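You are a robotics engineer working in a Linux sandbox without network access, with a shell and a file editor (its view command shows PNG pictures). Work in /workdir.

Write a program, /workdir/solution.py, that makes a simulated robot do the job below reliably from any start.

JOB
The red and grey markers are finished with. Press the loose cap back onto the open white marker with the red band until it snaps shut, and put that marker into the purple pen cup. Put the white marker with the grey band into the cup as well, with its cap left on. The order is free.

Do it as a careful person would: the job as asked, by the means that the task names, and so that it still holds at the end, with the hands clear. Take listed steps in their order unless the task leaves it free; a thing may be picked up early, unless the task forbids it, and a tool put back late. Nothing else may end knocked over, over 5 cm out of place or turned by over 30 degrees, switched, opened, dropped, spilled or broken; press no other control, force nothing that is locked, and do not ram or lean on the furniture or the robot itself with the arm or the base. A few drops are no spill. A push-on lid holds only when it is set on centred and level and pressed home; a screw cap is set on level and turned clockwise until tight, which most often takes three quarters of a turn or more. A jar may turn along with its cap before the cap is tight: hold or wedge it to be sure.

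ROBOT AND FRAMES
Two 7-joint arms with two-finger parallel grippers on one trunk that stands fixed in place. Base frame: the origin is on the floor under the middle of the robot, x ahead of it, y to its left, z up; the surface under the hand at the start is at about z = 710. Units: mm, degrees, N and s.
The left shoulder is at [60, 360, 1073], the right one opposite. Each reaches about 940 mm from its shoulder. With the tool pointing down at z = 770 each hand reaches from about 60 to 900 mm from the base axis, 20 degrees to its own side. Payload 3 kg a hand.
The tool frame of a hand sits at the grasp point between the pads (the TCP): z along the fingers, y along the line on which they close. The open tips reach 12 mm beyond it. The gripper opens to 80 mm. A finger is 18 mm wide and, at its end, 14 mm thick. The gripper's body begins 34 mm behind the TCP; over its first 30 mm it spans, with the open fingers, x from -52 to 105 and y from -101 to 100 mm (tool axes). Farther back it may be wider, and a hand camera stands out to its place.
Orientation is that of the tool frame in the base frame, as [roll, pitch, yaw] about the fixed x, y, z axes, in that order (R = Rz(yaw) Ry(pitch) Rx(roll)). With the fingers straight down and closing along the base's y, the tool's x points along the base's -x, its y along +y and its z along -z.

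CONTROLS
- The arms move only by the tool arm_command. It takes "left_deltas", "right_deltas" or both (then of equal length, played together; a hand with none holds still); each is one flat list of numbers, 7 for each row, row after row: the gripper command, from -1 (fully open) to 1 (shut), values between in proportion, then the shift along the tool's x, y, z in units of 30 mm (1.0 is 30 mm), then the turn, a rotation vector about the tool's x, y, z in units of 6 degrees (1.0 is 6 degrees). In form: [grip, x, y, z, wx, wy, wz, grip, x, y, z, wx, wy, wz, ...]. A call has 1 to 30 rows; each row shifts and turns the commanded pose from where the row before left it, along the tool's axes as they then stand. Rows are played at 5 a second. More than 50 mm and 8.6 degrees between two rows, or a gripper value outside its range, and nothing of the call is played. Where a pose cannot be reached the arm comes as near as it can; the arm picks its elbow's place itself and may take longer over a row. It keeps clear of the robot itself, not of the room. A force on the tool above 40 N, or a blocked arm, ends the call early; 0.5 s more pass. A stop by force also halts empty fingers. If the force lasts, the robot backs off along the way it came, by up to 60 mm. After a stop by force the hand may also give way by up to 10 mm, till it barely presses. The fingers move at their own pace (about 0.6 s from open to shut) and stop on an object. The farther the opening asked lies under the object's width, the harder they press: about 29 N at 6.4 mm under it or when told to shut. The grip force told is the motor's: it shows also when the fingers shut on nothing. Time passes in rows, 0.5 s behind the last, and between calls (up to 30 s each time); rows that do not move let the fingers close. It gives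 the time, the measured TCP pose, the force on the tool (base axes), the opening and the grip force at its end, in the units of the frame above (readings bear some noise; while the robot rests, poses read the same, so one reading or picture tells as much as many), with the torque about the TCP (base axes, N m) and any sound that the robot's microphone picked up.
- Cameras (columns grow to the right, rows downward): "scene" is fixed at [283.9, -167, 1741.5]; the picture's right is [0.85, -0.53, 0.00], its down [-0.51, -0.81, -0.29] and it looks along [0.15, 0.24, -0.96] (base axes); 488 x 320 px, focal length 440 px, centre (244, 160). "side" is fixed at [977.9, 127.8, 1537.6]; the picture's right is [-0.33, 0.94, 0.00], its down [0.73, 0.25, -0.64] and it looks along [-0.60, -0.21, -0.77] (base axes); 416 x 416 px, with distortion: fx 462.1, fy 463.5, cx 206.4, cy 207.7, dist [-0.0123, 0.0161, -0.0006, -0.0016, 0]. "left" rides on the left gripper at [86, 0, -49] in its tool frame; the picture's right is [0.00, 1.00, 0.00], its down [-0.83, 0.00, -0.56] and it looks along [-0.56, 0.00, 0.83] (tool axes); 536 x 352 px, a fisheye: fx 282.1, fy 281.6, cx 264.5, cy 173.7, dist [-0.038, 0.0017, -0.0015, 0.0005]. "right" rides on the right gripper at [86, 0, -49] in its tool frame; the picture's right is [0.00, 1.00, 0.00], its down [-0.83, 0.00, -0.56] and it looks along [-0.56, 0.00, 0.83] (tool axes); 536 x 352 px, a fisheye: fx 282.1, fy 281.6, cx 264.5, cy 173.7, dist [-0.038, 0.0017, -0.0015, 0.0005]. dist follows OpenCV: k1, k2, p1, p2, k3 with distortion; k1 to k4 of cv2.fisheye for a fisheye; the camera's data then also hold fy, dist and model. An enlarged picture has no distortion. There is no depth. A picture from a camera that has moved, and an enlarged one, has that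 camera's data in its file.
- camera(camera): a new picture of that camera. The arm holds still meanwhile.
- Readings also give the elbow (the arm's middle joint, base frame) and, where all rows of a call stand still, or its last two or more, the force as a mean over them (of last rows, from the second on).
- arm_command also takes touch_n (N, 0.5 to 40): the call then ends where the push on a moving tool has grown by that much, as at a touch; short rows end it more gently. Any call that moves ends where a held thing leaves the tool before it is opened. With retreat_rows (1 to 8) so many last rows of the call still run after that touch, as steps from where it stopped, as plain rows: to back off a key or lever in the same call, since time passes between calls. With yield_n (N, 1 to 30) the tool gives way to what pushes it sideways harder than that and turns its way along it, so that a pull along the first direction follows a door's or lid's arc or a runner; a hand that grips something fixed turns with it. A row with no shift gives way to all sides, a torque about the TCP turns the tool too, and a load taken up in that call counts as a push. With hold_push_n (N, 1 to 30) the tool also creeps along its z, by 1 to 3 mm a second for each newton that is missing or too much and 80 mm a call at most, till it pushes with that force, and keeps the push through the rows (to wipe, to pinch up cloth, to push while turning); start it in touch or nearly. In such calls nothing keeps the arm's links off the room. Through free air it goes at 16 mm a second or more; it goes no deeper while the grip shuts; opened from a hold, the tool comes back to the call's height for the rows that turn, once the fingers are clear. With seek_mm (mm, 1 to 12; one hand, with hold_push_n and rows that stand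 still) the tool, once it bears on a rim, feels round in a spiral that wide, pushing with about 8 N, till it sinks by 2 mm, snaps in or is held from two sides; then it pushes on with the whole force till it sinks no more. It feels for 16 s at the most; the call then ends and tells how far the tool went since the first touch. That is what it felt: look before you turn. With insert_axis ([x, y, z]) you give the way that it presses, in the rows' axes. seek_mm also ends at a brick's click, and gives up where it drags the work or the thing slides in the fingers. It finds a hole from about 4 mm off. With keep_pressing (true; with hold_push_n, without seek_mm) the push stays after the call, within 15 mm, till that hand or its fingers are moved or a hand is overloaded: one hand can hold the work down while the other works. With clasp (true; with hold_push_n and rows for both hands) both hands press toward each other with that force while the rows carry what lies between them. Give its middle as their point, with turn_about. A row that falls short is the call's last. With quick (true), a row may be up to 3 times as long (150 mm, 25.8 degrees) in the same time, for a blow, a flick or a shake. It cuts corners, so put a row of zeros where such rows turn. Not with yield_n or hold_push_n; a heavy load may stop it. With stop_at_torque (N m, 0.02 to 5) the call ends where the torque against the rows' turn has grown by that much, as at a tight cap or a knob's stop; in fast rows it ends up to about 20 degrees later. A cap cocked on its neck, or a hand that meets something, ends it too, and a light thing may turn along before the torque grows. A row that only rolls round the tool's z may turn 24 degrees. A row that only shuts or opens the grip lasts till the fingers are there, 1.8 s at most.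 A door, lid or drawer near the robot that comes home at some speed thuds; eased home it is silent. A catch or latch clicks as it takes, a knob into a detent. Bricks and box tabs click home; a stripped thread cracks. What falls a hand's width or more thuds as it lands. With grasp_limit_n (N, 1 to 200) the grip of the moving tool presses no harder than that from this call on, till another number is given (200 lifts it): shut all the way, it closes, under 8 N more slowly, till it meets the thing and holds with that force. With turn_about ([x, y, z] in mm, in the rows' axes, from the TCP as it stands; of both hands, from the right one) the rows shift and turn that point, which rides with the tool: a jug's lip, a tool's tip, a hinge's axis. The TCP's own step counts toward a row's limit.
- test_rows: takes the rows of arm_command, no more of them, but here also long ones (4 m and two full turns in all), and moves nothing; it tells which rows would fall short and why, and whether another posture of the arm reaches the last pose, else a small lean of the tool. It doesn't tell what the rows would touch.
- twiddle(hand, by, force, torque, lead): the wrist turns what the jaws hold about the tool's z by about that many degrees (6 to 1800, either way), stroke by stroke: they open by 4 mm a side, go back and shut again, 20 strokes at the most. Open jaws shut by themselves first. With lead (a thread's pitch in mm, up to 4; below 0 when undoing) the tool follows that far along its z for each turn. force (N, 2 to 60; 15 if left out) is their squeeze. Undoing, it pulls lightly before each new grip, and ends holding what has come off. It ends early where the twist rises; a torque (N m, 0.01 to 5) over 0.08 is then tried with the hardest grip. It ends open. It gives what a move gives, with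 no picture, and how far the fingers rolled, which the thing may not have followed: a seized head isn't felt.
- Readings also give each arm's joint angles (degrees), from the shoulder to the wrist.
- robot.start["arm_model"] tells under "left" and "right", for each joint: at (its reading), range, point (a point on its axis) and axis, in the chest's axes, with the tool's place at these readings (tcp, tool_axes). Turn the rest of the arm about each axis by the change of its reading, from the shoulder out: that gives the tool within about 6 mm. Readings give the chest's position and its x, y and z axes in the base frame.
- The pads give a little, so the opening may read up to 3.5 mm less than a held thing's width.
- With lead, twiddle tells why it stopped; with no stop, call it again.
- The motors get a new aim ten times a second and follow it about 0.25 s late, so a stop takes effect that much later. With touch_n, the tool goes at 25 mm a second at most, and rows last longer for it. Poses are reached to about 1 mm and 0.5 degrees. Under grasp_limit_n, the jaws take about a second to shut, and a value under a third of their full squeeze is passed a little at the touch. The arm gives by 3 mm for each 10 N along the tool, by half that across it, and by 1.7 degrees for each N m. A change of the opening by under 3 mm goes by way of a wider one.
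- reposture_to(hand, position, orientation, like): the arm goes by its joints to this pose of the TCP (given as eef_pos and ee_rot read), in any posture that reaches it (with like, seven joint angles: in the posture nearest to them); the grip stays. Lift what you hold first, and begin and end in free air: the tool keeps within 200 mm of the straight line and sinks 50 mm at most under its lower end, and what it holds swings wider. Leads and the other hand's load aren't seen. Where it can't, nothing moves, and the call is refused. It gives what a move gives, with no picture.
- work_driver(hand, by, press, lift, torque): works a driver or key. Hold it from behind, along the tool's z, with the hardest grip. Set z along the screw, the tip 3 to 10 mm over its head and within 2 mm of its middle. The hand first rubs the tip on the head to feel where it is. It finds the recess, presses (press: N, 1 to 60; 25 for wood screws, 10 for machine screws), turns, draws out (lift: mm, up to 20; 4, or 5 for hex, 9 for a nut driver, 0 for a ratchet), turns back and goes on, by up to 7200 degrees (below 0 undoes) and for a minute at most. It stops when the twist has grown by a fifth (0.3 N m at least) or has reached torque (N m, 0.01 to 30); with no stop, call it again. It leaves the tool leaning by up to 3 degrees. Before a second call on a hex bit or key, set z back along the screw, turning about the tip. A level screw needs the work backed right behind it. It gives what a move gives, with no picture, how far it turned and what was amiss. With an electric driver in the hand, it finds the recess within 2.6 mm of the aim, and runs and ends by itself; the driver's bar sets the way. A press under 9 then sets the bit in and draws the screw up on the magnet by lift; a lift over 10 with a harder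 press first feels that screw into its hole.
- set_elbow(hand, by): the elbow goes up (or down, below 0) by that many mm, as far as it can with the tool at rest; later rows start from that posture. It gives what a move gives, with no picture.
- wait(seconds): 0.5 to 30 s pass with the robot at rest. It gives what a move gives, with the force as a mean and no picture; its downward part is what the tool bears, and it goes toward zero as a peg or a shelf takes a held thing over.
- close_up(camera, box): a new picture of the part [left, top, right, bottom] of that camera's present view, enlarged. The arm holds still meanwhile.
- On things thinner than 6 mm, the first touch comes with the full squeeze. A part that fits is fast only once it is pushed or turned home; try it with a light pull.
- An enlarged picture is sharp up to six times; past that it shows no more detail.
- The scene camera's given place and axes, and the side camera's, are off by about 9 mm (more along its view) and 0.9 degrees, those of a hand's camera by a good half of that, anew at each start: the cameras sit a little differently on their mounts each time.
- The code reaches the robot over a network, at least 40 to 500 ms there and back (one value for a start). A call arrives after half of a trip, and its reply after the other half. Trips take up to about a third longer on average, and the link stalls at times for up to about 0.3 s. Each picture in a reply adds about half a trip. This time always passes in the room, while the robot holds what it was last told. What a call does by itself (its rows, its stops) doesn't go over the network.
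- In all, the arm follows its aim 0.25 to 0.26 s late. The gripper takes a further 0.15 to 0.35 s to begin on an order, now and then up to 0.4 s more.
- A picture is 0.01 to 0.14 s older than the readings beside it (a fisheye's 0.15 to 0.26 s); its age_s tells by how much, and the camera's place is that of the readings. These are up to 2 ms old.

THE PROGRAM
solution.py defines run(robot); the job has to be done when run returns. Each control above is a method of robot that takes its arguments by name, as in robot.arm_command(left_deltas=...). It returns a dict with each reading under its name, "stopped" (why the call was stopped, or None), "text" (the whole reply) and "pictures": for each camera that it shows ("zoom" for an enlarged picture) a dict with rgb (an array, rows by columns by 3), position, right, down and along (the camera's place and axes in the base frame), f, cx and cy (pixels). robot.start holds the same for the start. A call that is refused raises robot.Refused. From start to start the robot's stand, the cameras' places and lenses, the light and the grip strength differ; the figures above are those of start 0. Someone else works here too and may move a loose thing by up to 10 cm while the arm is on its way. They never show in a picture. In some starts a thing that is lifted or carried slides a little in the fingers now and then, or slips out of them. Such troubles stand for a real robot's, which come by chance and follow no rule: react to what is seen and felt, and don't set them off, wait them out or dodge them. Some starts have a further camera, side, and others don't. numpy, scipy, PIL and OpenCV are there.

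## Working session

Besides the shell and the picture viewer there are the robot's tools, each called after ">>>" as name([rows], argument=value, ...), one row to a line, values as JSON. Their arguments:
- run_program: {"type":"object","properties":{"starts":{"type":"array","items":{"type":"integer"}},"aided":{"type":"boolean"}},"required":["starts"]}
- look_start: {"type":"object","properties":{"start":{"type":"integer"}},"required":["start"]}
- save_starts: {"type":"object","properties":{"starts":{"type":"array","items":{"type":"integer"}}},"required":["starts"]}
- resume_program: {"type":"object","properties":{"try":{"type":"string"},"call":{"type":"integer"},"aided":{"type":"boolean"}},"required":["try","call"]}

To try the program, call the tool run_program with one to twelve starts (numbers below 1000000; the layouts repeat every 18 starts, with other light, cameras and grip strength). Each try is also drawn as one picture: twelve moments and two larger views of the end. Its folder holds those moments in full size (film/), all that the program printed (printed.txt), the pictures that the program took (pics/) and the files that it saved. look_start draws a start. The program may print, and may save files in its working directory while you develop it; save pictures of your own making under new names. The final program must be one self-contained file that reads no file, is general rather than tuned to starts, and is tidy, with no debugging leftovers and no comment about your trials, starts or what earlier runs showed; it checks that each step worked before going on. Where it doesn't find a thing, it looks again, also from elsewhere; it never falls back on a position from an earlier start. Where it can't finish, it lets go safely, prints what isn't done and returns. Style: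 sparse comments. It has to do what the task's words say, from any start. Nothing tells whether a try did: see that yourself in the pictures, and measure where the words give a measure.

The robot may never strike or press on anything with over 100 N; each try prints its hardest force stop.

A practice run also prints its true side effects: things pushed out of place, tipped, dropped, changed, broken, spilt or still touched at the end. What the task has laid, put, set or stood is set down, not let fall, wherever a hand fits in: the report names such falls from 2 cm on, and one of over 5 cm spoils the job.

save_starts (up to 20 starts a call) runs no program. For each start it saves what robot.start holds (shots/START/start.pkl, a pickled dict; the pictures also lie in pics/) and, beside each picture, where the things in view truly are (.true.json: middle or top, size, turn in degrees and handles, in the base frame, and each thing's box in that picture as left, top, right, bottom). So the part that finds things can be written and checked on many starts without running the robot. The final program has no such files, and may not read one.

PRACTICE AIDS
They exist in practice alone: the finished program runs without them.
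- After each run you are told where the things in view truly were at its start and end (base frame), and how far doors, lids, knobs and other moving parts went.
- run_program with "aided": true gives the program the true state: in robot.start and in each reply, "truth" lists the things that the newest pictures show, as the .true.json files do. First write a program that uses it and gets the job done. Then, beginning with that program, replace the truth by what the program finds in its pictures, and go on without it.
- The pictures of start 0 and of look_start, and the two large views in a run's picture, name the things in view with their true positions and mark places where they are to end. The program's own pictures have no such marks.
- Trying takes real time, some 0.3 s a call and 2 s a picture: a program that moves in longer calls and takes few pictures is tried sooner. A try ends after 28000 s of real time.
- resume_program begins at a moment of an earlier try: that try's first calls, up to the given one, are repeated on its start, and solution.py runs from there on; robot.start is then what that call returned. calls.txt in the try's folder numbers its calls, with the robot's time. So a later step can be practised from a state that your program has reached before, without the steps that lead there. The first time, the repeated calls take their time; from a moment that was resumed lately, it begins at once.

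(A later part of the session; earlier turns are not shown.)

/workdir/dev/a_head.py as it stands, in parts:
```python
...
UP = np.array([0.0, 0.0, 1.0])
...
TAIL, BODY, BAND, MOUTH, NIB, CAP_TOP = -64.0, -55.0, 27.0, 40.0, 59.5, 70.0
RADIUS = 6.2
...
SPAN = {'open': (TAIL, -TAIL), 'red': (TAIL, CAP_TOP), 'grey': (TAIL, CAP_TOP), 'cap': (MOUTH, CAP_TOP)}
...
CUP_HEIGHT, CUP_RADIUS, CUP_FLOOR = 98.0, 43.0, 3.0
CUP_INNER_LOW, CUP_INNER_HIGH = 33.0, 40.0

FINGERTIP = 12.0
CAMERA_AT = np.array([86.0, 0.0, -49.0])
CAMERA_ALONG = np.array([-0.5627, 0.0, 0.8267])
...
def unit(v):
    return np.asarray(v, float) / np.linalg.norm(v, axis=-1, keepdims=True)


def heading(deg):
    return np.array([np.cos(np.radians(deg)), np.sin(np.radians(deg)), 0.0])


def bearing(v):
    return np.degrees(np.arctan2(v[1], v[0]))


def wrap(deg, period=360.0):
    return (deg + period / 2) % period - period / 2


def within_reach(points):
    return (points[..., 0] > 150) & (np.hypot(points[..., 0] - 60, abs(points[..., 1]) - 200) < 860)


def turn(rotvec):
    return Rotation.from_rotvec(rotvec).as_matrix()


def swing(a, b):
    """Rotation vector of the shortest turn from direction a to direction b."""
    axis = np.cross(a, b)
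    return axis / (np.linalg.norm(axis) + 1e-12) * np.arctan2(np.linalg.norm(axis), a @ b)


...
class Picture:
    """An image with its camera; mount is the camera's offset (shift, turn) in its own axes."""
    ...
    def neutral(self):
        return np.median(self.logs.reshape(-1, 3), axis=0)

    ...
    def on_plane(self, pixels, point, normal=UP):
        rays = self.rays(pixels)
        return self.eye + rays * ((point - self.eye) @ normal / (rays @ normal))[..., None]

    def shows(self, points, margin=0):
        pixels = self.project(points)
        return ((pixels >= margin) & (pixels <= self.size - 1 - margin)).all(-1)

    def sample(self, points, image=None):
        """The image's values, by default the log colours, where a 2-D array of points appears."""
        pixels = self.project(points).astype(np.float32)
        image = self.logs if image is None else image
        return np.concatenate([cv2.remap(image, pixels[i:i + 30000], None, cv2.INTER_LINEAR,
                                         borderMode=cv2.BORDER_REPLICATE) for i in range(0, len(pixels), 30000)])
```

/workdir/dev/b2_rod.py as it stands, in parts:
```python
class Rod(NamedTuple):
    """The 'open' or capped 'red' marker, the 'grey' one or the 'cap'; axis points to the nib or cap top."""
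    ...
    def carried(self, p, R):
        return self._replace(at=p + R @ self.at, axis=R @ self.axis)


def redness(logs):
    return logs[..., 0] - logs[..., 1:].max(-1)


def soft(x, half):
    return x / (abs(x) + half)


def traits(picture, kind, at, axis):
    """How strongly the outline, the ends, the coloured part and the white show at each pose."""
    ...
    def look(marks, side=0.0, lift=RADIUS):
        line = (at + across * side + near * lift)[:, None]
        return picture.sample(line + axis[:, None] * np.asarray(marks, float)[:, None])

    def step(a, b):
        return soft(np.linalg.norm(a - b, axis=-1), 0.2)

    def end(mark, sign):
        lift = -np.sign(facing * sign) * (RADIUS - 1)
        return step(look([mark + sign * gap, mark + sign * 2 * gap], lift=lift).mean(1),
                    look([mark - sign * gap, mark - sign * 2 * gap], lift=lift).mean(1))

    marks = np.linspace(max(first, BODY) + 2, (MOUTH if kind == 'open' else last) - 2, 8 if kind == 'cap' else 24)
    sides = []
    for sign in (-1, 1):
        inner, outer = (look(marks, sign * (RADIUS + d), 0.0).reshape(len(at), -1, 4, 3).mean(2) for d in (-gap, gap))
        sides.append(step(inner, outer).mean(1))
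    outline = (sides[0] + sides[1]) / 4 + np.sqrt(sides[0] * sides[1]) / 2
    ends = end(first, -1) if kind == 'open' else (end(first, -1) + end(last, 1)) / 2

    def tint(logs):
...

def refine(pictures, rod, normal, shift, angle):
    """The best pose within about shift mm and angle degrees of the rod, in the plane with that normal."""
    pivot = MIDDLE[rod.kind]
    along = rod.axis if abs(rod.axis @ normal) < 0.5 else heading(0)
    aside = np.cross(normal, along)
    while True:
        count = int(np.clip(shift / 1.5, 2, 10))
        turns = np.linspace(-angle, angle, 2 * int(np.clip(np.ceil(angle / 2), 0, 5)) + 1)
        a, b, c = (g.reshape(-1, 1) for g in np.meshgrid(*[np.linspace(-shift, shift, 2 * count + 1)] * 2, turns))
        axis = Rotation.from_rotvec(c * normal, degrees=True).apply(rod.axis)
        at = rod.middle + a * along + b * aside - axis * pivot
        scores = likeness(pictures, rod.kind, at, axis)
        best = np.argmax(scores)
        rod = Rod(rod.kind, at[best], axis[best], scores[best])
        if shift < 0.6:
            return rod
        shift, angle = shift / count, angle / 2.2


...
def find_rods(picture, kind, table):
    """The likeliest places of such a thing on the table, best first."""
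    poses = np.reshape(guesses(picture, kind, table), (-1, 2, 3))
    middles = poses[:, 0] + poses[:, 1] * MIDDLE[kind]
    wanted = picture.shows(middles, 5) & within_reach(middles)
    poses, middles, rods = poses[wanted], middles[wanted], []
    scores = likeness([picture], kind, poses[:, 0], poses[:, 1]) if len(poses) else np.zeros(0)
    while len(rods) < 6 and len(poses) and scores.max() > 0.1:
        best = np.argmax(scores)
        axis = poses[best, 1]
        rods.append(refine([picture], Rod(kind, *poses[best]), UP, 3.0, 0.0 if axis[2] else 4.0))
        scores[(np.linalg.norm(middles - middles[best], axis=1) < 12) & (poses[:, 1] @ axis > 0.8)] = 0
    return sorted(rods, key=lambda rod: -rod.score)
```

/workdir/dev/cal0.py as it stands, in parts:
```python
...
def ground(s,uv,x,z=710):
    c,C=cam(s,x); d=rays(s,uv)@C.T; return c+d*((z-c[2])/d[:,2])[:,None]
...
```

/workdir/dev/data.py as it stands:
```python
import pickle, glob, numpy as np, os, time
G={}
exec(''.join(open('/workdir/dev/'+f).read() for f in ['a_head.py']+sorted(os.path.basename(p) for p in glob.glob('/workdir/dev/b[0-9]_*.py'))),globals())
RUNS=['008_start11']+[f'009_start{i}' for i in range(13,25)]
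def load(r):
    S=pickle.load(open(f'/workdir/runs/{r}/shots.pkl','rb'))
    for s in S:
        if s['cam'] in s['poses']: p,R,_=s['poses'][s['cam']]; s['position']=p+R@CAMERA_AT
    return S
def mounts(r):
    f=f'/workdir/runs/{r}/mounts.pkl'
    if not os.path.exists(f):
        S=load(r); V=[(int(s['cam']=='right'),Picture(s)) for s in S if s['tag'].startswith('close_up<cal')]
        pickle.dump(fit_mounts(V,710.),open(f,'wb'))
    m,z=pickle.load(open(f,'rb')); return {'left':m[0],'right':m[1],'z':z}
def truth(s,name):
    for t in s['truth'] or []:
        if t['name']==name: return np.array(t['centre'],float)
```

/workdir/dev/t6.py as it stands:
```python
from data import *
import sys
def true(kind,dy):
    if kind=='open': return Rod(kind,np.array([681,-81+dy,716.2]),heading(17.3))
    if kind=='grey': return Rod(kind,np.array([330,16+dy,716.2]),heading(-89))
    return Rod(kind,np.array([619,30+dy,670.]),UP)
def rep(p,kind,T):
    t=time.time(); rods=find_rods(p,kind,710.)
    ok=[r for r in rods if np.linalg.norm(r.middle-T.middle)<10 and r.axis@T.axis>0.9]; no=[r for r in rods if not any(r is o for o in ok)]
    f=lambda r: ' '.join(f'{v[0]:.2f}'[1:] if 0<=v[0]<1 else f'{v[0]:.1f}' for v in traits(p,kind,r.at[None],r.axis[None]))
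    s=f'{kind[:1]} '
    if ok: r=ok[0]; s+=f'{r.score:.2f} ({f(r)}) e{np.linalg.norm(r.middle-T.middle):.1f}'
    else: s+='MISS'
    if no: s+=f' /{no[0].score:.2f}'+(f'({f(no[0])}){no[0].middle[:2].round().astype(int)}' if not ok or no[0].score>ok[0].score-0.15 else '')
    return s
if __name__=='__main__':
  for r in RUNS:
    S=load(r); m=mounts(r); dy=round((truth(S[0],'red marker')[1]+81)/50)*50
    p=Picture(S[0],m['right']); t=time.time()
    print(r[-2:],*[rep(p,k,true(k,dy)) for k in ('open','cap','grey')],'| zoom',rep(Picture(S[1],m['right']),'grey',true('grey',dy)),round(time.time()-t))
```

View /workdir/v/a.png

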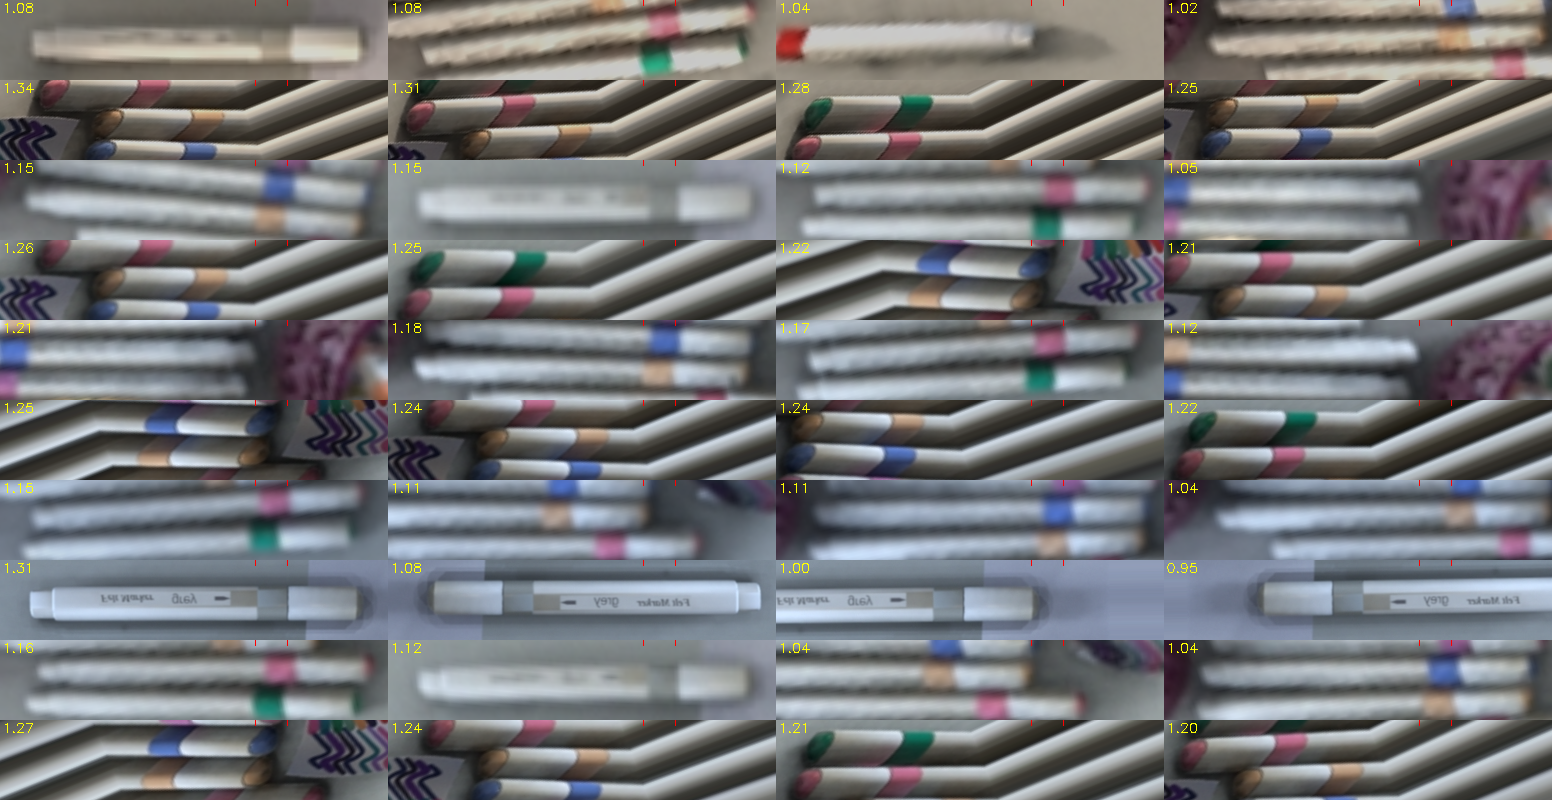

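```bash
cd /workdir/dev; python3 - <<'E'
s=open('b2_rod.py').read()
i=s.index("    marks = np.linspace(max(first"); j=s.index("def refine(")
s=s[:i]+'''    marks = np.linspace(max(first, BODY) + 2, (MOUTH if kind == 'open' else last) - 3, 8 if kind == 'cap' else 28)
    sides, around = [], 0.0
    for sign in (-1, 1):
        inner, outer = (look(marks, sign * (RADIUS + d), 0.0).reshape(len(at), -1, 4, 3).mean(2) for d in (-gap, gap))
        sides.append(step(inner, outer).mean(1))
        around = around + outer.mean((1, 2)) / 2
    outline = (sides[0] + sides[1]) / 4 + np.sqrt(sides[0] * sides[1]) / 2
    ends = end(first, -1) if kind == 'open' else (end(first, -1) + end(last, 1)) / 2

    def face(marks):
        return np.stack([look(marks, side, 5.0) for side in (-3.0, 0.0, 3.0)])

    if kind == 'cap':
        white = face(marks[:6])
        ring = [(np.cos(a), np.sin(a)) for a in np.radians(np.arange(0, 360, 60))]
        inner, outer = (np.mean([np.clip(redness(look([CAP_TOP - 1], r * c, r * s)[:, 0]), 0, 0.8) for c, s in ring], 0)
                        for r in (3.0, 8.5))
        colour = np.where(facing[:, 0] > 0.1, inner - outer, 0.0) / 0.8
    else:
        white = face(marks if kind == 'grey' else marks[(marks < BAND - 4) | (marks > MOUTH + 4)])
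        flank = np.array([1.0, 3.0, 5.0])
        band, before, after = face(np.linspace(BAND + 1, MOUTH - 1, 6)), face(BAND - flank), face(MOUTH + flank)
        if kind == 'grey':
            band, before, after = (part.mean((0, 2, 3)) for part in (band, before, after))
            body = white[:, :, marks < BAND].mean(3).max(0).mean(1)
            colour = soft(np.minimum(after, body) - band, 0.2) * 0.7 + soft(before - band, 0.2) * 0.3
        else:
            band, before, after = (np.clip(redness(part), 0, 0.9).mean((0, 2)) for part in (band, before, after))
            colour = (band - (before + after) / 2) / 0.9
    usual = np.median(white, axis=(0, 2))
    blotch = np.sort(np.ptp(white - usual[:, None], axis=-1).mean(0), axis=1)[:, -2:].mean(1)
    stain = np.maximum(blotch - 0.12, 0) + np.maximum(np.ptp(usual - picture.neutral, axis=1) - 0.2, 0)
    dull = np.maximum(around + 0.1 - white.mean(3).max(0).mean(1), 0)
    return outline, ends, colour, np.minimum(stain, 0.4), np.minimum(dull, 0.4)


def likeness(pictures, kind, at, axis, strict=True):
    """Score of each pose; strict also asks for a clean white that stands out from the ground."""
    total = 0.0
    for picture in pictures:
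        outline, ends, colour, stain, dull = traits(picture, kind, at, axis)
        total = total + outline + 0.3 * ends + 0.6 * colour - strict * 2.0 * (stain + dull)
    return total / len(pictures)


'''+s[j:]
s=s.replace("def refine(pictures, rod, normal, shift, angle):","def refine(pictures, rod, normal, shift, angle, strict=True):").replace("likeness(pictures, rod.kind, at, axis)","likeness(pictures, rod.kind, at, axis, strict)")
s=s.replace("""    wanted = picture.shows(middles, 5) & within_reach(middles)
""","""    wanted = within_reach(middles)
    for mark in SPAN[kind]:
        wanted &= picture.shows(poses[:, 0] + poses[:, 1] * mark)
""")
open('b2_rod.py','w').write(s)
E
sed -i "s/f'{v\[0\]:.2f}'\[1:\] if 0<=v\[0\]<1 else/f'{v[0]:.2f}'[1:].replace('.00','0') if 0<=v[0]<1 else/; s/(\{f(r)\}) e/e/; s/f'{r.score:.2f} ({f(r)}) e/f'{r.score:.2f} e/" t6.py; sed -i "s/for k in ('open','cap','grey')/for k in ('open','grey')/" t6.py; python3 t6.py
```

```text
11 o 1.40 (.72 .78 .75 .00 .00) e0.5 /0.79 g 1.26 (.76 .70 .50 .00 .00) e0.2 /1.14(.75 .79 .42 .05 .00)[475  10] | zoom g 1.34 (.82 .73 .50 .00 .00) e0.4 /1.12 6
13 o 1.35 (.72 .73 .68 .00 .00) e0.8 /0.77 g 1.15 (.65 .70 .49 .00 .00) e1.1 /1.06(.70 .62 .43 .04 .00)[473  10] | zoom g 1.37 (.80 .75 .57 .00 .00) e1.1 /0.96 4
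14 o 1.36 (.73 .76 .68 .00 .00) e0.5 /0.94 g 1.18 (.67 .68 .52 .00 .00) e2.9 /1.04(.75 .76 .37 .08 .00)[478 -39] | zoom g 1.33 (.80 .70 .54 .00 .00) e2.2 /1.03 3
15 o 1.45 (.77 .76 .75 .00 .00) e2.1 /0.83 g 1.21 (.67 .73 .53 .00 .00) e2.1 /1.08(.80 .78 .25 .05 .00)[479  12] | zoom g 1.33 (.78 .72 .55 .00 .00) e1.6 /0.94 3
16 o 1.42 (.78 .79 .68 .00 .00) e0.6 /0.92 g 1.22 (.70 .72 .51 .00 .00) e1.5 /1.07(.76 .81 .44 .09 .00)[474 -38] | zoom g 1.30 (.79 .72 .48 .00 .00) e1.0 /1.03 3
17 o 1.34 (.72 .71 .67 .00 .00) e1.1 /0.82 g 1.15 (.66 .66 .50 .00 .00) e1.2 /0.96 | zoom g 1.34 (.81 .61 .58 .00 .00) e0.5 /1.06 2
18 o 1.34 (.72 .75 .65 .00 .00) e0.8 /0.81 g 1.20 (.68 .68 .51 .00 .00) e0.7 /1.06(.73 .73 .42 .07 .00)[474  61] | zoom g 1.31 (.79 .61 .56 .00 .00) e0.2 /1.02 2
19 o 1.40 (.74 .80 .69 .00 .00) e1.7 /0.68 g 1.23 (.70 .71 .54 .00 .00) e2.8 /1.07 | zoom g 1.38 (.80 .75 .58 .00 .00) e2.4 /1.01 3
20 o 1.42 (.78 .75 .70 .00 .00) e3.9 /1.01 g 1.16 (.66 .70 .49 .00 .00) e3.5 /1.14(.74 .77 .44 .04 .00)[472 -38] | zoom g 1.29 (.79 .72 .49 .00 .00) e2.6 /0.97 2
21 o 1.19 (.65 .55 .62 .00 .00) e3.0 /0.75 g 1.15 (.65 .60 .52 .00 .00) e1.2 /0.96 | zoom g 1.31 (.78 .63 .57 .00 .00) e0.4 /1.02 2
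22 o 1.32 (.75 .76 .57 .00 .00) e1.9 /0.70 g 1.15 (.63 .71 .50 .00 .00) e1.5 /1.10(.75 .71 .41 .05 .00)[473  10] | zoom g 1.33 (.80 .75 .52 .00 .00) e1.2 /1.02 2
23 o 1.42 (.75 .76 .74 .00 .00) e1.0 /0.97 g 1.23 (.71 .70 .51 .00 .00) e2.9 /1.07 | zoom g 1.34 (.80 .66 .57 .00 .00) e2.1 /1.05 2
24 o 1.35 (.74 .71 .67 .00 .00) e1.2 /0.79 g 1.15 (.66 .63 .51 .00 .00) e1.0 /1.09(.75 .57 .46 .06 .00)[473  60] | zoom g 1.29 (.78 .57 .56 .00 .00) e0.7 /1.02 2sed: -e expression #1, char 119: Invalid content of \{\}
```

```bash
cd /workdir/dev; cat > t8.py <<'E'
from data import *
from t6 import true
rng=np.random.default_rng(0)
def err(r,T):
    d=r.middle-T.middle; return f'{r.score:.2f}[{d@T.axis:.1f} {d@np.cross(UP,T.axis):.1f} {wrap(bearing(r.axis)-bearing(T.axis)):.1f}]'
for r in RUNS:
    S=load(r); m=mounts(r); dy=round((truth(S[0],'red marker')[1]+81)/50)*50; out=[]
    P=[s for s in S if s['tag'].startswith('picture<pick')]
    for s,kind in zip(P,['open']*3+['grey']*3):
        if s['poses'][s['cam']][2]<16: continue
        T=true(kind,dy); p=Picture(s,m[s['cam']])
        g=T._replace(at=T.at+[*rng.uniform(-5,5,2),0],axis=heading(bearing(T.axis)+rng.uniform(-3,3)))
        t=time.time(); a=refine([p],g,UP,9.,6.); t=time.time()-t; b=find_rods(p,kind,710.)
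        out.append(err(a,T)+('' if b and np.linalg.norm(b[0].middle-a.middle)<1.5 else ' find:'+(err(b[0],T) if b else 'none')))
    print(r[-2:],*out,round(t,1))
E
python3 t8.py
```

```text
11 1.50[0.2 -0.5 -0.1] 1.46[-1.8 -0.2 -0.1] find:1.47[0.3 -0.6 0.3] 1.18[-0.2 1.1 -0.4] 1.16[-0.3 1.1 -1.0] 0.1
13 1.41[-0.4 -0.1 -0.6] 1.42[0.4 -0.2 -0.3] 1.24[-0.8 1.1 -0.8] 1.23[-0.9 1.2 -0.3] 0.1
14 1.49[0.1 0.2 -0.3] 1.46[1.6 0.3 -0.3] 1.29[-0.0 0.6 -0.8] 1.25[1.4 0.9 -0.3] 0.1
15 1.48[-1.2 -0.1 -0.1] 1.48[-2.1 -0.0 -0.3] 1.19[0.3 1.1 -0.7] 1.15[-0.5 0.8 -0.7] 0.1
16 1.52[0.5 -0.2 -0.3] 1.47[0.9 -0.2 -0.1] 1.24[0.3 0.8 -0.3] 1.24[1.1 0.7 -0.1] 0.1
17 1.47[0.3 -0.4 -0.5] 1.41[0.7 -0.3 -0.2] 1.23[0.3 0.6 -0.8] 1.20[0.3 0.5 -0.6] 0.1
18 1.46[-2.0 -0.4 -0.0] 1.43[-1.6 -0.6 0.3] 1.22[0.6 0.5 -0.5] 1.21[0.1 0.7 -0.3] 0.1
19 1.52[-0.2 -0.1 -0.2] 1.50[0.4 -0.5 -0.1] 1.25[0.5 0.9 -0.9] 1.23[-0.3 0.9 -0.5] 0.1
20 1.49[-1.1 -0.2 -0.2] 1.48[-1.1 0.1 0.4] 1.17[1.4 1.1 -0.7] find:1.17[-0.4 1.3 -0.4] 1.16[-1.7 1.6 -0.6] 0.1
21 1.38[0.7 -0.1 -0.5] -0.04[4.3 -5.4 3.8] find:0.89[-47.5 -60.3 113.7] 1.23[0.8 -0.0 -0.6] 1.13[-2.1 0.7 -0.0] 0.1
22 1.41[-1.9 0.4 0.1] 1.42[-2.7 -0.2 -0.1] 1.22[-1.4 0.8 -0.8] 1.20[-3.2 1.1 -0.5] 0.1
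23 1.45[-0.6 -0.1 -0.5] 1.45[0.2 -0.5 0.1] 1.27[1.0 0.4 -0.4] 1.24[-0.5 1.1 -0.1] 0.1
24 1.46[-1.9 -0.2 -0.1] 0.13[3.0 -13.4 1.4] find:0.74[-33.1 125.4 53.3] 1.21[0.0 0.8 -0.5] 1.20[0.2 1.1 -0.8] 0.1
```

```bash
cd /workdir/dev; python3 - <<'E'
s=open('b2_rod.py').read()
s=s.replace("""            colour = (band - (before + after) / 2) / 0.9
""","""            colour = (band - (before + after) / 2) / 0.9
            if kind == 'open':
                nib = [np.clip(redness(look(NIB + flank / 2 - 1.5, side, 0.0)), 0, 0.9).mean(1) for side in (-3, -1, 1, 3)]
                colour = colour + (nib[1] + nib[2] - nib[0] - nib[3]) / 3
""")
open('b2_rod.py','w').write(s)
E
cat > t9.py <<'E'
from data import *
rng=np.random.default_rng(0)
def inhand(r,p,R):
    at=R.T@(r.at-p); ax=R.T@r.axis; return at,ax
for r in RUNS:
    S=load(r); m=mounts(r); out=[]
    for k,s in enumerate(S):
        P={h:s['poses'][h] for h in s['poses']}; o='left' if s['cam']=='right' else 'right'
        p,R,w=P[o]
        if not 7<w<16: continue
        if s['tag'].startswith('close_up<job') and s['cam']=='left' and 55<s['n']<66 and 7<P['left'][2]<16: kind='open'
        elif s['tag'].startswith('close_up<job') and s['cam']=='right' and s['n']>95 and s is not S[-1]: kind='grey'
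        elif s['tag'].startswith('close_up<letgo'): kind='red' if s['n']<90 else 'grey'
        else: continue
        take='letgo' in s['tag']
        T=Rod(kind,np.array([0,0,62.5]),-UP) if take else Rod(kind,np.array([0,0,7.8]),-heading(0))
        tr=truth(s,'grey marker' if kind=='grey' else 'red marker')
        if tr is None: continue
        tr=R.T@(tr-p)
        if np.linalg.norm(tr-T.at)>15: continue
        g=Rod(kind,T.at+rng.uniform(-3,3,3)*[1,0,1],turn([0,np.radians(rng.uniform(-3,3)),0])@T.axis).carried(p,R)
        pic=Picture(s,m[s['cam']]); a=refine([pic],g,R[:,1],7.5,8.,False); at,ax=inhand(a,p,R)
        out.append(f"{kind[0]}{'T' if take else 'H'} {a.score:.2f}[{at[0]-tr[0]:.1f} {at[2]-tr[2]:.1f} {np.degrees(swing(T.axis,ax)[1]):.1f}°]")
    print(r[-2:],*out)
E
python3 t9.py
```

```text
11 rT 1.35[-0.1 0.1 -1.7°] gH 1.15[-1.3 -0.8 1.4°] gT 1.28[-1.2 0.3 -1.0°]
13
14 oH 1.35[-2.6 -0.8 2.1°] rT 1.24[0.9 -1.1 0.3°] gH 1.08[-1.1 -1.8 0.9°] gT 1.22[-0.6 -1.1 -0.4°]
15 oH 1.29[-0.3 -1.8 1.3°] rT 1.34[0.2 0.8 0.1°] gH 1.05[1.6 -1.0 1.1°] gT 1.17[0.3 0.5 0.3°]
16 gH 1.07[2.0 -3.7 -6.5°] gT 1.22[0.5 -1.0 -0.5°]
17 gH 0.96[1.8 -1.7 -5.2°] gT 1.15[0.2 0.4 -0.7°]
18 oH 1.27[-0.2 -0.0 0.7°] rT 1.24[0.0 0.7 -0.1°] gH 1.00[2.0 -1.3 0.6°] gT 1.21[0.1 0.1 -0.4°]
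19 oH 1.34[-0.9 -0.8 1.8°] rT 1.27[-0.6 0.9 -0.3°] gH 0.98[4.3 -4.5 -6.3°] gT 1.11[-0.6 0.6 1.6°]
20 oH 1.31[-1.3 -0.1 1.5°] rT 1.40[-0.4 -0.6 -0.1°] gH 1.15[-1.5 -1.0 0.5°] gT 1.22[-0.6 -0.4 0.6°]
21 oH 1.28[0.4 -1.2 1.2°] rT 1.16[-0.6 0.9 0.1°] gH 1.02[1.6 -1.5 0.3°] gT 1.10[0.4 0.4 0.4°]
22 oH 1.26[0.6 0.4 -0.4°] rT 1.27[-0.1 0.7 0.3°] gH 1.06[-0.9 -1.4 0.7°] gT 1.19[-0.5 1.0 -0.6°]
23 gH 1.12[1.6 -0.8 0.6°] gT 1.24[-0.4 -0.8 -0.1°]
24 oH 1.33[0.0 -1.5 1.9°] rT 1.29[0.4 0.3 -0.0°] gH 1.08[2.2 -1.1 0.4°] gT 1.15[-1.0 0.4 -0.4°]
```

```bash
cd /workdir/dev; cat > b3_cup.py <<'E'


def purple(picture):
    logs = picture.logs - picture.neutral
    return np.minimum(logs[..., 0], logs[..., 2] + 0.25) - logs[..., 1]


def circle(radius, count):
    return radius * np.array([heading(a) for a in np.arange(count) * 360 / count])


def fit_cup(pictures, guess, shift):
    """The middle of the cup's base near the guess, and how clearly its rim shows there."""
    masks = [np.clip(purple(picture), 0, 0.6) / 0.6 for picture in pictures]
    while True:
        steps = np.linspace(-shift, shift, 17)
        places = guess + np.array(list(itertools.product(steps, steps, [0.0])))
        gap = max(1.2, shift / 8)
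        scores = np.mean([sign * picture.sample(places[:, None] + circle(CUP_RADIUS - sign * gap, 72) + UP * CUP_HEIGHT,
                                                mask).mean(1)
                          for picture, mask in zip(pictures, masks) for sign in (1, -1)], 0) * 2
        guess, shift = places[np.argmax(scores)], shift / 4
        if shift < 1:
            return guess, scores.max()


def find_cup(picture, table):
    """A rough place of the cup: the largest purple patch of its size."""
    mask = cv2.morphologyEx((purple(picture) > 0.5).astype(np.uint8), cv2.MORPH_CLOSE, np.ones((5, 5)))
    _, _, stats, centres = cv2.connectedComponentsWithStats(mask)
    found = []
    for pixel, area in zip(centres[1:], stats[1:, cv2.CC_STAT_AREA]):
        middle = picture.on_plane(pixel, UP * (table + CUP_HEIGHT / 2))
        if area * (np.linalg.norm(middle - picture.eye) / picture.focal[0]) ** 2 > 800 and within_reach(middle):
            found.append(fit_cup([picture], middle - UP * CUP_HEIGHT / 2, 32.0))
    return max(found, key=lambda f: f[1], default=(None, 0.0))
E
cat > t10.py <<'E'
from data import *
ims=[]
for r in RUNS:
    S=load(r); m=mounts(r); dy=round((truth(S[0],'red marker')[1]+81)/50)*50; T=np.array([432,161+dy,710.])
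    c,q=find_cup(Picture(S[0],m['right']),710.)
    V=[Picture(s,m[s['cam']]) for s in S if 'cupv' in s['tag']]
    c2,q2=fit_cup(V[:5],c,12.)
    print(r[-2:],(c-T)[:2].round(1),round(q,2),(c2-T)[:2].round(1),round(q2,2),[round(float(fit_cup([v],c,12.)[1]),2) for v in V[:5]], (V[1].neutral-V[1].neutral.mean()).round(2))
    if r[-2:] in ('11','14','15','19','20','21'):
        v=V[6] if len(ims)%4 else V[1]; ims.append(cv2.resize(v.rgb[...,::-1],(268,268))); ims.append(cv2.resize(cv2.applyColorMap(np.clip(purple(v)*200,0,255).astype(np.uint8),cv2.COLORMAP_JET),(268,268)))
cv2.imwrite('/workdir/v/a.png',np.vstack([np.hstack(ims[:6]),np.hstack(ims[6:])]))
E
python3 t10.py
```

```text
11 [ 0.5 -1.7] 0.28 [-0.3 -0.2] 0.54 [0.55, 0.55, 0.58, 0.56, 0.53] [ 0.    0.02 -0.03]Traceback (most recent call last):
  File "/workdir/dev/t10.py", line 7, in <module>
    c2,q2=fit_cup(V[:5],c,12.)
          ~~~~~~~^^^^^^^^^^^^^
  File "<string>", line 363, in fit_cup
TypeError: unsupported operand type(s) for +: 'NoneType' and 'float'
```

View /workdir/v/a.png

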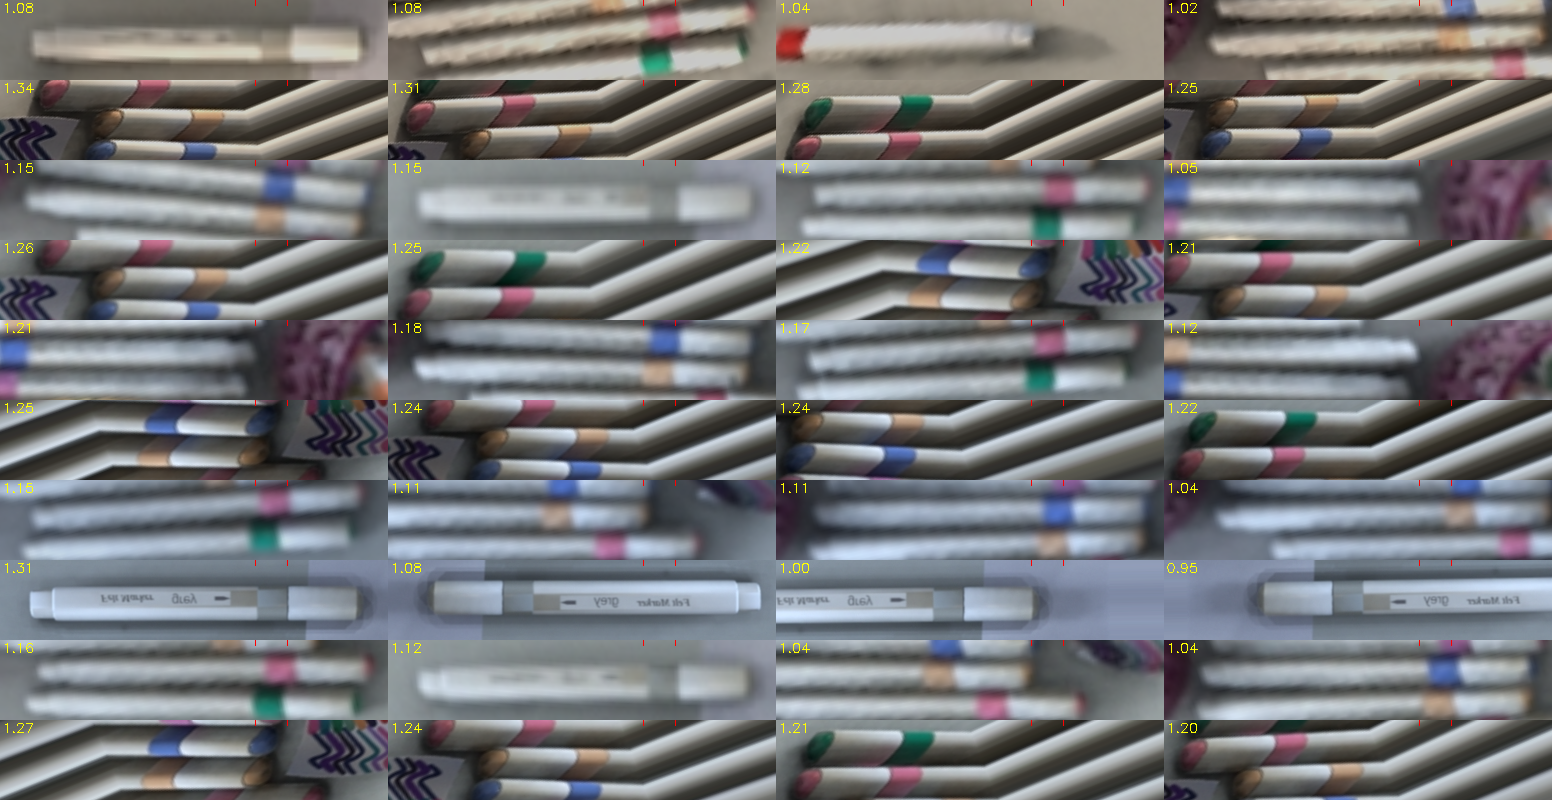

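```bash
cd /workdir/dev; python3 - <<'E'
s=open('b3_cup.py').read()
i=s.index("def find_cup")
s=s[:i]+'''def find_cup(picture, table):
    """The best fit of the cup among the most purple places."""
    ground = TABLE_GRID + UP * table
    middles = ground + UP * CUP_HEIGHT / 2
    density = picture.sample(middles, np.clip(purple(picture) - 0.15, 0, 0.5)) * picture.shows(middles)
    density = ndimage.gaussian_filter(density, 25 / CELL) * within_reach(ground)
    peaks = np.where(density == ndimage.maximum_filter(density, 60 // CELL), density, 0).ravel()
    return max((fit_cup([picture], ground.reshape(-1, 3)[i], 32.0) for i in np.argsort(-peaks)[:3]), key=lambda f: f[1])
'''
open('b3_cup.py','w').write(s)
s=open('a_head.py').read()
s=s.replace("FINGERTIP = 12.0\n","CELL = 4\nTABLE_GRID = np.stack(np.mgrid[200:950:CELL, -650:650:CELL, 0:1], -1)[:, :, 0].astype(float)\n\nFINGERTIP = 12.0\n")
open('a_head.py','w').write(s)
E
python3 t10.py
```

```text
11 [ 0.5 -1.8] 0.28 [-0.2 -0.2] 0.54 [0.55, 0.55, 0.58, 0.55, 0.53] [ 0.    0.02 -0.03]
13 [ 0.2 -1.5] 0.19 [-0.1  0. ] 0.55 [0.55, 0.54, 0.58, 0.56, 0.52] [-0.08  0.01  0.07]
14 [0.2 0.5] 0.22 [0.2 0.5] 0.53 [0.55, 0.54, 0.56, 0.53, 0.5] [ 0.06 -0.01 -0.05]
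15 [ 1.  -1.2] 0.28 [-0.1 -0.1] 0.51 [0.53, 0.53, 0.56, 0.57, 0.55] [-0.04 -0.01  0.06]
16 [ 0.8 -1. ] 0.23 [ 0.4 -0.6] 0.55 [0.54, 0.56, 0.58, 0.58, 0.53] [-0.08 -0.01  0.1 ]
17 [ 0.2 -2.2] 0.21 [-0.1  0. ] 0.5 [0.54, 0.52, 0.56, 0.54, 0.5] [-0.02  0.01  0.01]
18 [-0.8 -5.5] 0.18 [-0.4 -0.2] 0.48 [0.54, 0.54, 0.55, 0.55, 0.52] [-0.07 -0.    0.08]
19 [0.2 0.2] 0.25 [-0.1  0.6] 0.54 [0.53, 0.55, 0.58, 0.57, 0.51] [-0.06  0.01  0.06]
20 [  17.5 -293.8] 0.13 [   9.2 -286.2] 0.0 [0.0, 0.01, 0.01, 0.01, 0.01] [-0.05 -0.02  0.06]
21 [-0.8 -4.5] 0.17 [-0.8 -0.4] 0.5 [0.53, 0.52, 0.54, 0.53, 0.5] [ 0.   -0.01  0.01]
22 [-0.5 -3. ] 0.18 [-1.2  0. ] 0.54 [0.56, 0.57, 0.53, 0.57, 0.57] [-0.1 -0.   0.1]
23 [  26.  -243.8] 0.13 [  20.  -255.8] 0.0 [0.0, 0.0, 0.0, 0.0, 0.0] [ 0.01  0.   -0.02]
24 [-0.8 -4.2] 0.2 [-0.8 -0.1] 0.54 [0.55, 0.56, 0.58, 0.56, 0.55] [-0.05  0.    0.04]
```

```bash
cd /workdir/dev; python3 - <<'E'
from data import *
import cv2
a=cv2.imread('/workdir/v/a.png'); ims=[]
for r in ['009_start20','009_start23','009_start21']:
    S=load(r); v=Picture(S[0]); c=slice(0,200),slice(150,450)
    ims+= [cv2.resize(v.rgb[c][...,::-1],(268,179)),cv2.resize(cv2.applyColorMap(np.clip(purple(v)*200,0,255).astype(np.uint8),cv2.COLORMAP_JET)[c],(268,179))]
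cv2.imwrite('/workdir/v/b.png',np.vstack([a,np.hstack(ims)]))
E
```

```text
(no output)
```

View /workdir/v/b.png

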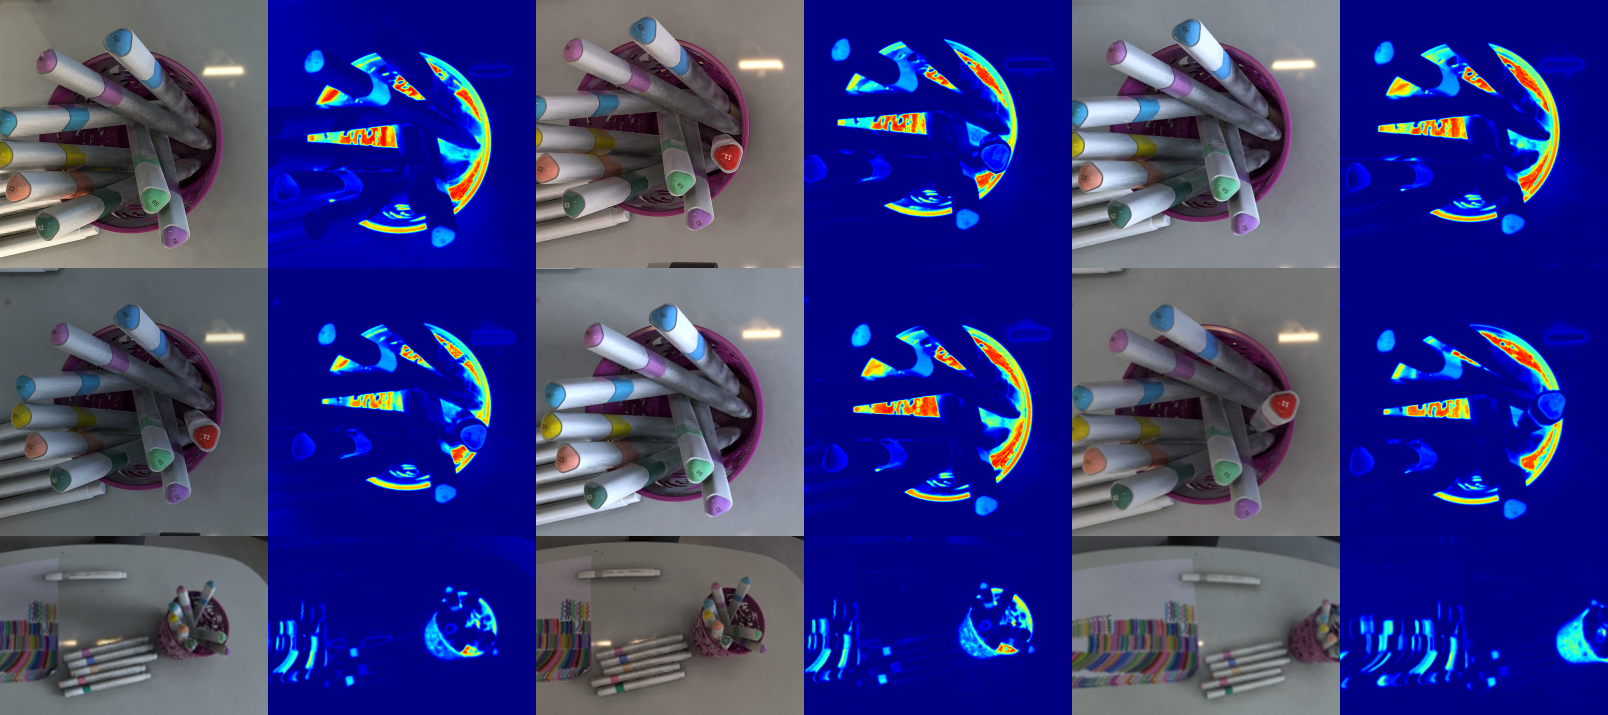

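```bash
cd /workdir/dev; python3 - <<'E'
s=open('b3_cup.py').read()
i=s.index("def find_cup")
s=s[:i]+'''def cup_guesses(picture, table):
    """Places for the cup's base, the most purple first."""
    ground = TABLE_GRID + UP * table
    middles = ground + UP * CUP_HEIGHT / 2
    density = picture.sample(middles, np.clip(purple(picture) - 0.15, 0, 0.3)) * picture.shows(middles)
    density = ndimage.gaussian_filter(density, 25 / CELL) * within_reach(ground)
    peaks = np.where(density == ndimage.maximum_filter(density, 100 // CELL), density, 0).ravel()
    return [ground.reshape(-1, 3)[i] for i in np.argsort(-peaks)[:3] if peaks[i] > 0.02]


def inner_radius(height):
    return np.interp(height, [0, CUP_HEIGHT], [CUP_INNER_LOW, CUP_INNER_HIGH])


def cup_room(pictures, base):
    """For each level, mm by mm, the distance to the nearest thing standing in the cup.

    A point is free if some picture shows the cup's purple behind it.
    """
    grid = np.stack(np.meshgrid(LEVELS, *[np.arange(-50.0, 51)] * 2, indexing='ij'), -1)[..., [1, 2, 0]]
    free = np.linalg.norm(grid[..., :2], axis=-1) > inner_radius(grid[..., 2]) - 2
    for picture in pictures:
        shade = (picture.logs - picture.neutral).mean(2)
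        mask = (purple(picture) > np.interp(shade, [-1.0, -0.5], [0.17, 0.55])).astype(np.uint8)
        hole = int(5 * picture.focal[0] / np.linalg.norm(picture.eye - base)) | 1
        mask = cv2.morphologyEx(mask, cv2.MORPH_OPEN, np.ones((3, 3)))
        mask = cv2.morphologyEx(mask, cv2.MORPH_CLOSE, cv2.getStructuringElement(cv2.MORPH_ELLIPSE, (hole, hole)))
        seen = picture.sample(base + grid.reshape(len(LEVELS), -1, 3), mask).reshape(free.shape) > 0
        eye = picture.eye - base
        at_rim = grid + (eye - grid) * (CUP_HEIGHT - grid[..., 2:]) / (eye[2] - grid[..., 2:])
        free |= seen & ((grid[..., 2] > CUP_HEIGHT) | (np.linalg.norm(at_rim[..., :2], axis=-1) < CUP_INNER_HIGH))
    return np.array([ndimage.distance_transform_edt(level) - ndimage.distance_transform_edt(~level) for level in free])


def channels(room):
    """Straight ways down to the cup's floor: their feet, their points at the rim, and their merit."""
    feet = np.array([(x, y, CUP_FLOOR) for x in range(-24, 25, 3) for y in range(-24, 25, 3) if np.hypot(x, y) < 25])
    rims = np.concatenate([circle(r, 72) for r in (14, 20, 25, 29)]) + UP * CUP_HEIGHT
    feet, rims = np.repeat(feet, len(rims), 0), np.tile(rims, (len(feet), 1))
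    slope = (rims - feet) / (CUP_HEIGHT - CUP_FLOOR)
    outward = (slope * unit(rims * [1, 1, 0])).sum(1)
    sideways = np.linalg.norm(slope[:, :2] - outward[:, None] * unit(rims[:, :2]), axis=1)
    merit = 12 * np.minimum(outward, 0.16) - 4 * sideways - 30 * np.maximum(np.hypot(outward, sideways) - 0.25, 0)
    for level, distances in zip(LEVELS, room):
        cells = np.round(feet + slope * (level - CUP_FLOOR))[:, :2].astype(int).clip(-50, 50) + 50
        spare = distances[cells[:, 0], cells[:, 1]] - RADIUS
        merit += np.interp(level, [10, 50], [0.3, 1.0]) * np.interp(spare, [-16, 0, 3, 7], [-4, -0.5, 0, 0.15])
    return feet, rims, merit


def best_channel(room, failed, spare_another):
    """The best way in that is not near a failed one; optionally one that leaves room for a second marker."""
    feet, rims, merit = channels(room)

    def crowding(foot, rim):
        return np.maximum(22 - np.linalg.norm(rims - rim, axis=1), 0) + np.maximum(12 - np.linalg.norm(feet - foot, axis=1), 0) / 2

    for foot, rim in failed:
        merit = merit - np.maximum(crowding(foot, rim) - 14, 0)
    order = np.argsort(-merit)[:400:4]
    totals = [merit[i] + spare_another * np.max(merit - crowding(feet[i], rims[i])) for i in order]
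    best = order[np.argmax(totals)]
    return feet[best], rims[best], merit[best]
'''
open('b3_cup.py','w').write(s)
s=open('a_head.py').read()
s=s.replace("CELL = 4\n","LEVELS = np.arange(10.0, 131, 10)\n\nCELL = 4\n").replace("40.0\n\nLEVELS","40.0\nLEVELS")
open('a_head.py','w').write(s)
E
cat > t11.py <<'E'
from data import *
def rods(S,upto,frm):
    T={}
    for s in S:
        if frm<=s['n']<=upto:
            for t in s['truth'] or []: T[t['name']]=np.array(t['centre'],float)
    return {k:(T[k],unit(T[k+' cap']-T[k])) for k in T if k+' cap' in T and 750<T[k][2]<800}
def clear(R,base,f,r):
    out=[]
    for z in (15,35,60,90,120):
        p=base+f+(r-f)*(z-3)/95
        out.append(min(np.linalg.norm(p-c-u*np.clip((p-c)@u,-60,66)) for c,u in R.values())-12.4)
    return np.round(out).astype(int)
if __name__=='__main__':
  ims=[]
  for r in RUNS:
    S=load(r); m=mounts(r); dy=round((truth(S[0],'red marker')[1]+81)/50)*50; T=np.array([432,161+dy,710.])
    g=cup_guesses(Picture(S[0],m['right']),710.)
    C=[s for s in S if 'cupv' in s['tag']]; V=[Picture(s,m[s['cam']]) for s in C]; line=f'{r[-2:]} {(g[0]-T)[:2]} {len(g)}'
    R0=rods(S,C[4]['n'],0)
    for k in (0,5):
        c,q=fit_cup(V[k:k+5],T,12.); t=time.time(); room=cup_room(V[k:k+5],c); f,rim,mer=best_channel(room,[],k==0)
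        R={**R0,**rods(S,C[k+4]['n'],C[k]['n'])}
        line+=f' | {f[:2]} {rim[:2].round()} {mer:.1f} {clear(R,c,f,rim)}'+(f" red{(R['red marker'][0]+R['red marker'][1]*31-c)[:2].round()}" if 'red marker' in R else '')
        if r[-2:] in('14','19'):
            row=[]
            for l in (0,2,4,6,8,10,12):
                im=cv2.resize(cv2.applyColorMap(np.clip(room[l]*10+110,0,255).astype(np.uint8)*(room[l]>0).astype(np.uint8),cv2.COLORMAP_VIRIDIS),(202,202)); z=LEVELS[l]
                for cc,u in R.values(): p=cc+u*(710+z-cc[2])/u[2]-c; cv2.circle(im,(int(p[1]*2+101),int(p[0]*2+101)),12,(0,0,255),1)
                p=f+(rim-f)*(z-3)/95; cv2.circle(im,(int(p[1]*2+101),int(p[0]*2+101)),12,(255,255,255),2); cv2.circle(im,(101,101),int(2*inner_radius(z)),(255,0,255),1); row.append(im)
            ims.append(np.hstack(row))
    print(line,round(time.time()-t,1))
  cv2.imwrite('/workdir/v/a.png',np.vstack(ims))
E
python3 t11.py
```

```text
11 [ 12. -25.] 2 | [ 6. 15.] [10. 27.] 0.3 [-2  1  3  6  6] | [-9. 21.] [-10.  27.] -4.0 [-6 -4  6 10 12] red[13. 31.] 1.1
13 [ 12. -25.] 2 | [ 6. 12.] [12. 26.] -0.7 [-2  1  1  3  5] | [6. 6.] [ 5. 29.] -0.6 [-2 -2  2 10 14] 0.6
14 [ 20. -15.] 2 | [ 6. 12.] [12. 26.] -0.9 [-2  1  2  3  5] | [-12.  21.] [-10.  27.] -6.2 [-5 -2  6  8  8] red[10. 31.] 1.0
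15 [  8. -25.] 3 | [ 9. 21.] [10. 27.] -1.3 [-3  4  5  6  6] | [ -3. -24.] [ -2. -14.] -6.9 [-3 -5  0  4 16] red[12. 31.] 0.7
16 [ 20. -15.] 3 | [ 9. 12.] [10. 27.] 0.0 [-4  0  2  5  7] | [-12.  21.] [-10.  27.] -4.6 [-8 -2  4 12 20] 0.6
17 [ 20. -15.] 2 | [ 6. 15.] [12. 26.] -1.8 [-2  2  3  4  4] | [-6. 24.] [-10.  27.] -6.2 [-7 -3  7 13 20] 0.7
18 [  8. -27.] 2 | [ 9. 18.] [10. 27.] -0.6 [-4  3  4  6  6] | [ -3. -24.] [ -1. -14.] -7.1 [-3 -5  0  3 15] red[11. 32.] 0.6
19 [ 12. -21.] 3 | [ 6. 12.] [12. 26.] -0.8 [-1  1  2  4  5] | [ -3. -24.] [ -2. -20.] -7.8 [-3 -4  2  1  9] red[12. 30.] 0.7
20 [-20.  45.] 3 | [ 6. 12.] [10. 27.] -0.6 [-2  1  2  6  7] | [ -3. -24.] [ -2. -14.] -6.9 [-3 -6 -1  4 16] red[11. 30.] 0.6
21 [  8. -23.] 2 | [ 9. 21.] [10. 27.] -1.2 [-3  4  5  6  6] | [-12.  21.] [-12.  26.] -7.9 [-6 -2  3  1  2] red[-0. 32.] 0.6
22 [ 12. -25.] 3 | [ 9. 21.] [10. 27.] -2.2 [-3  3  6  7  7] | [-12.  21.] [-12.  26.] -6.4 [-7 -2  4 10 13] red[12. 31.] 0.6
23 [-24.  49.] 3 | [ 6. 12.] [12. 26.] -0.7 [-2  2  2  4  5] | [ 9. 21.] [10. 27.] -1.2 [-3  5  6  6  6] 0.6
24 [  8. -27.] 2 | [ 6. 15.] [10. 27.] -0.1 [-2  1  3  6  7] | [ -3. -24.] [ -1. -14.] -7.7 [-3 -5  0  4 16] red[12. 31.] 0.6
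```

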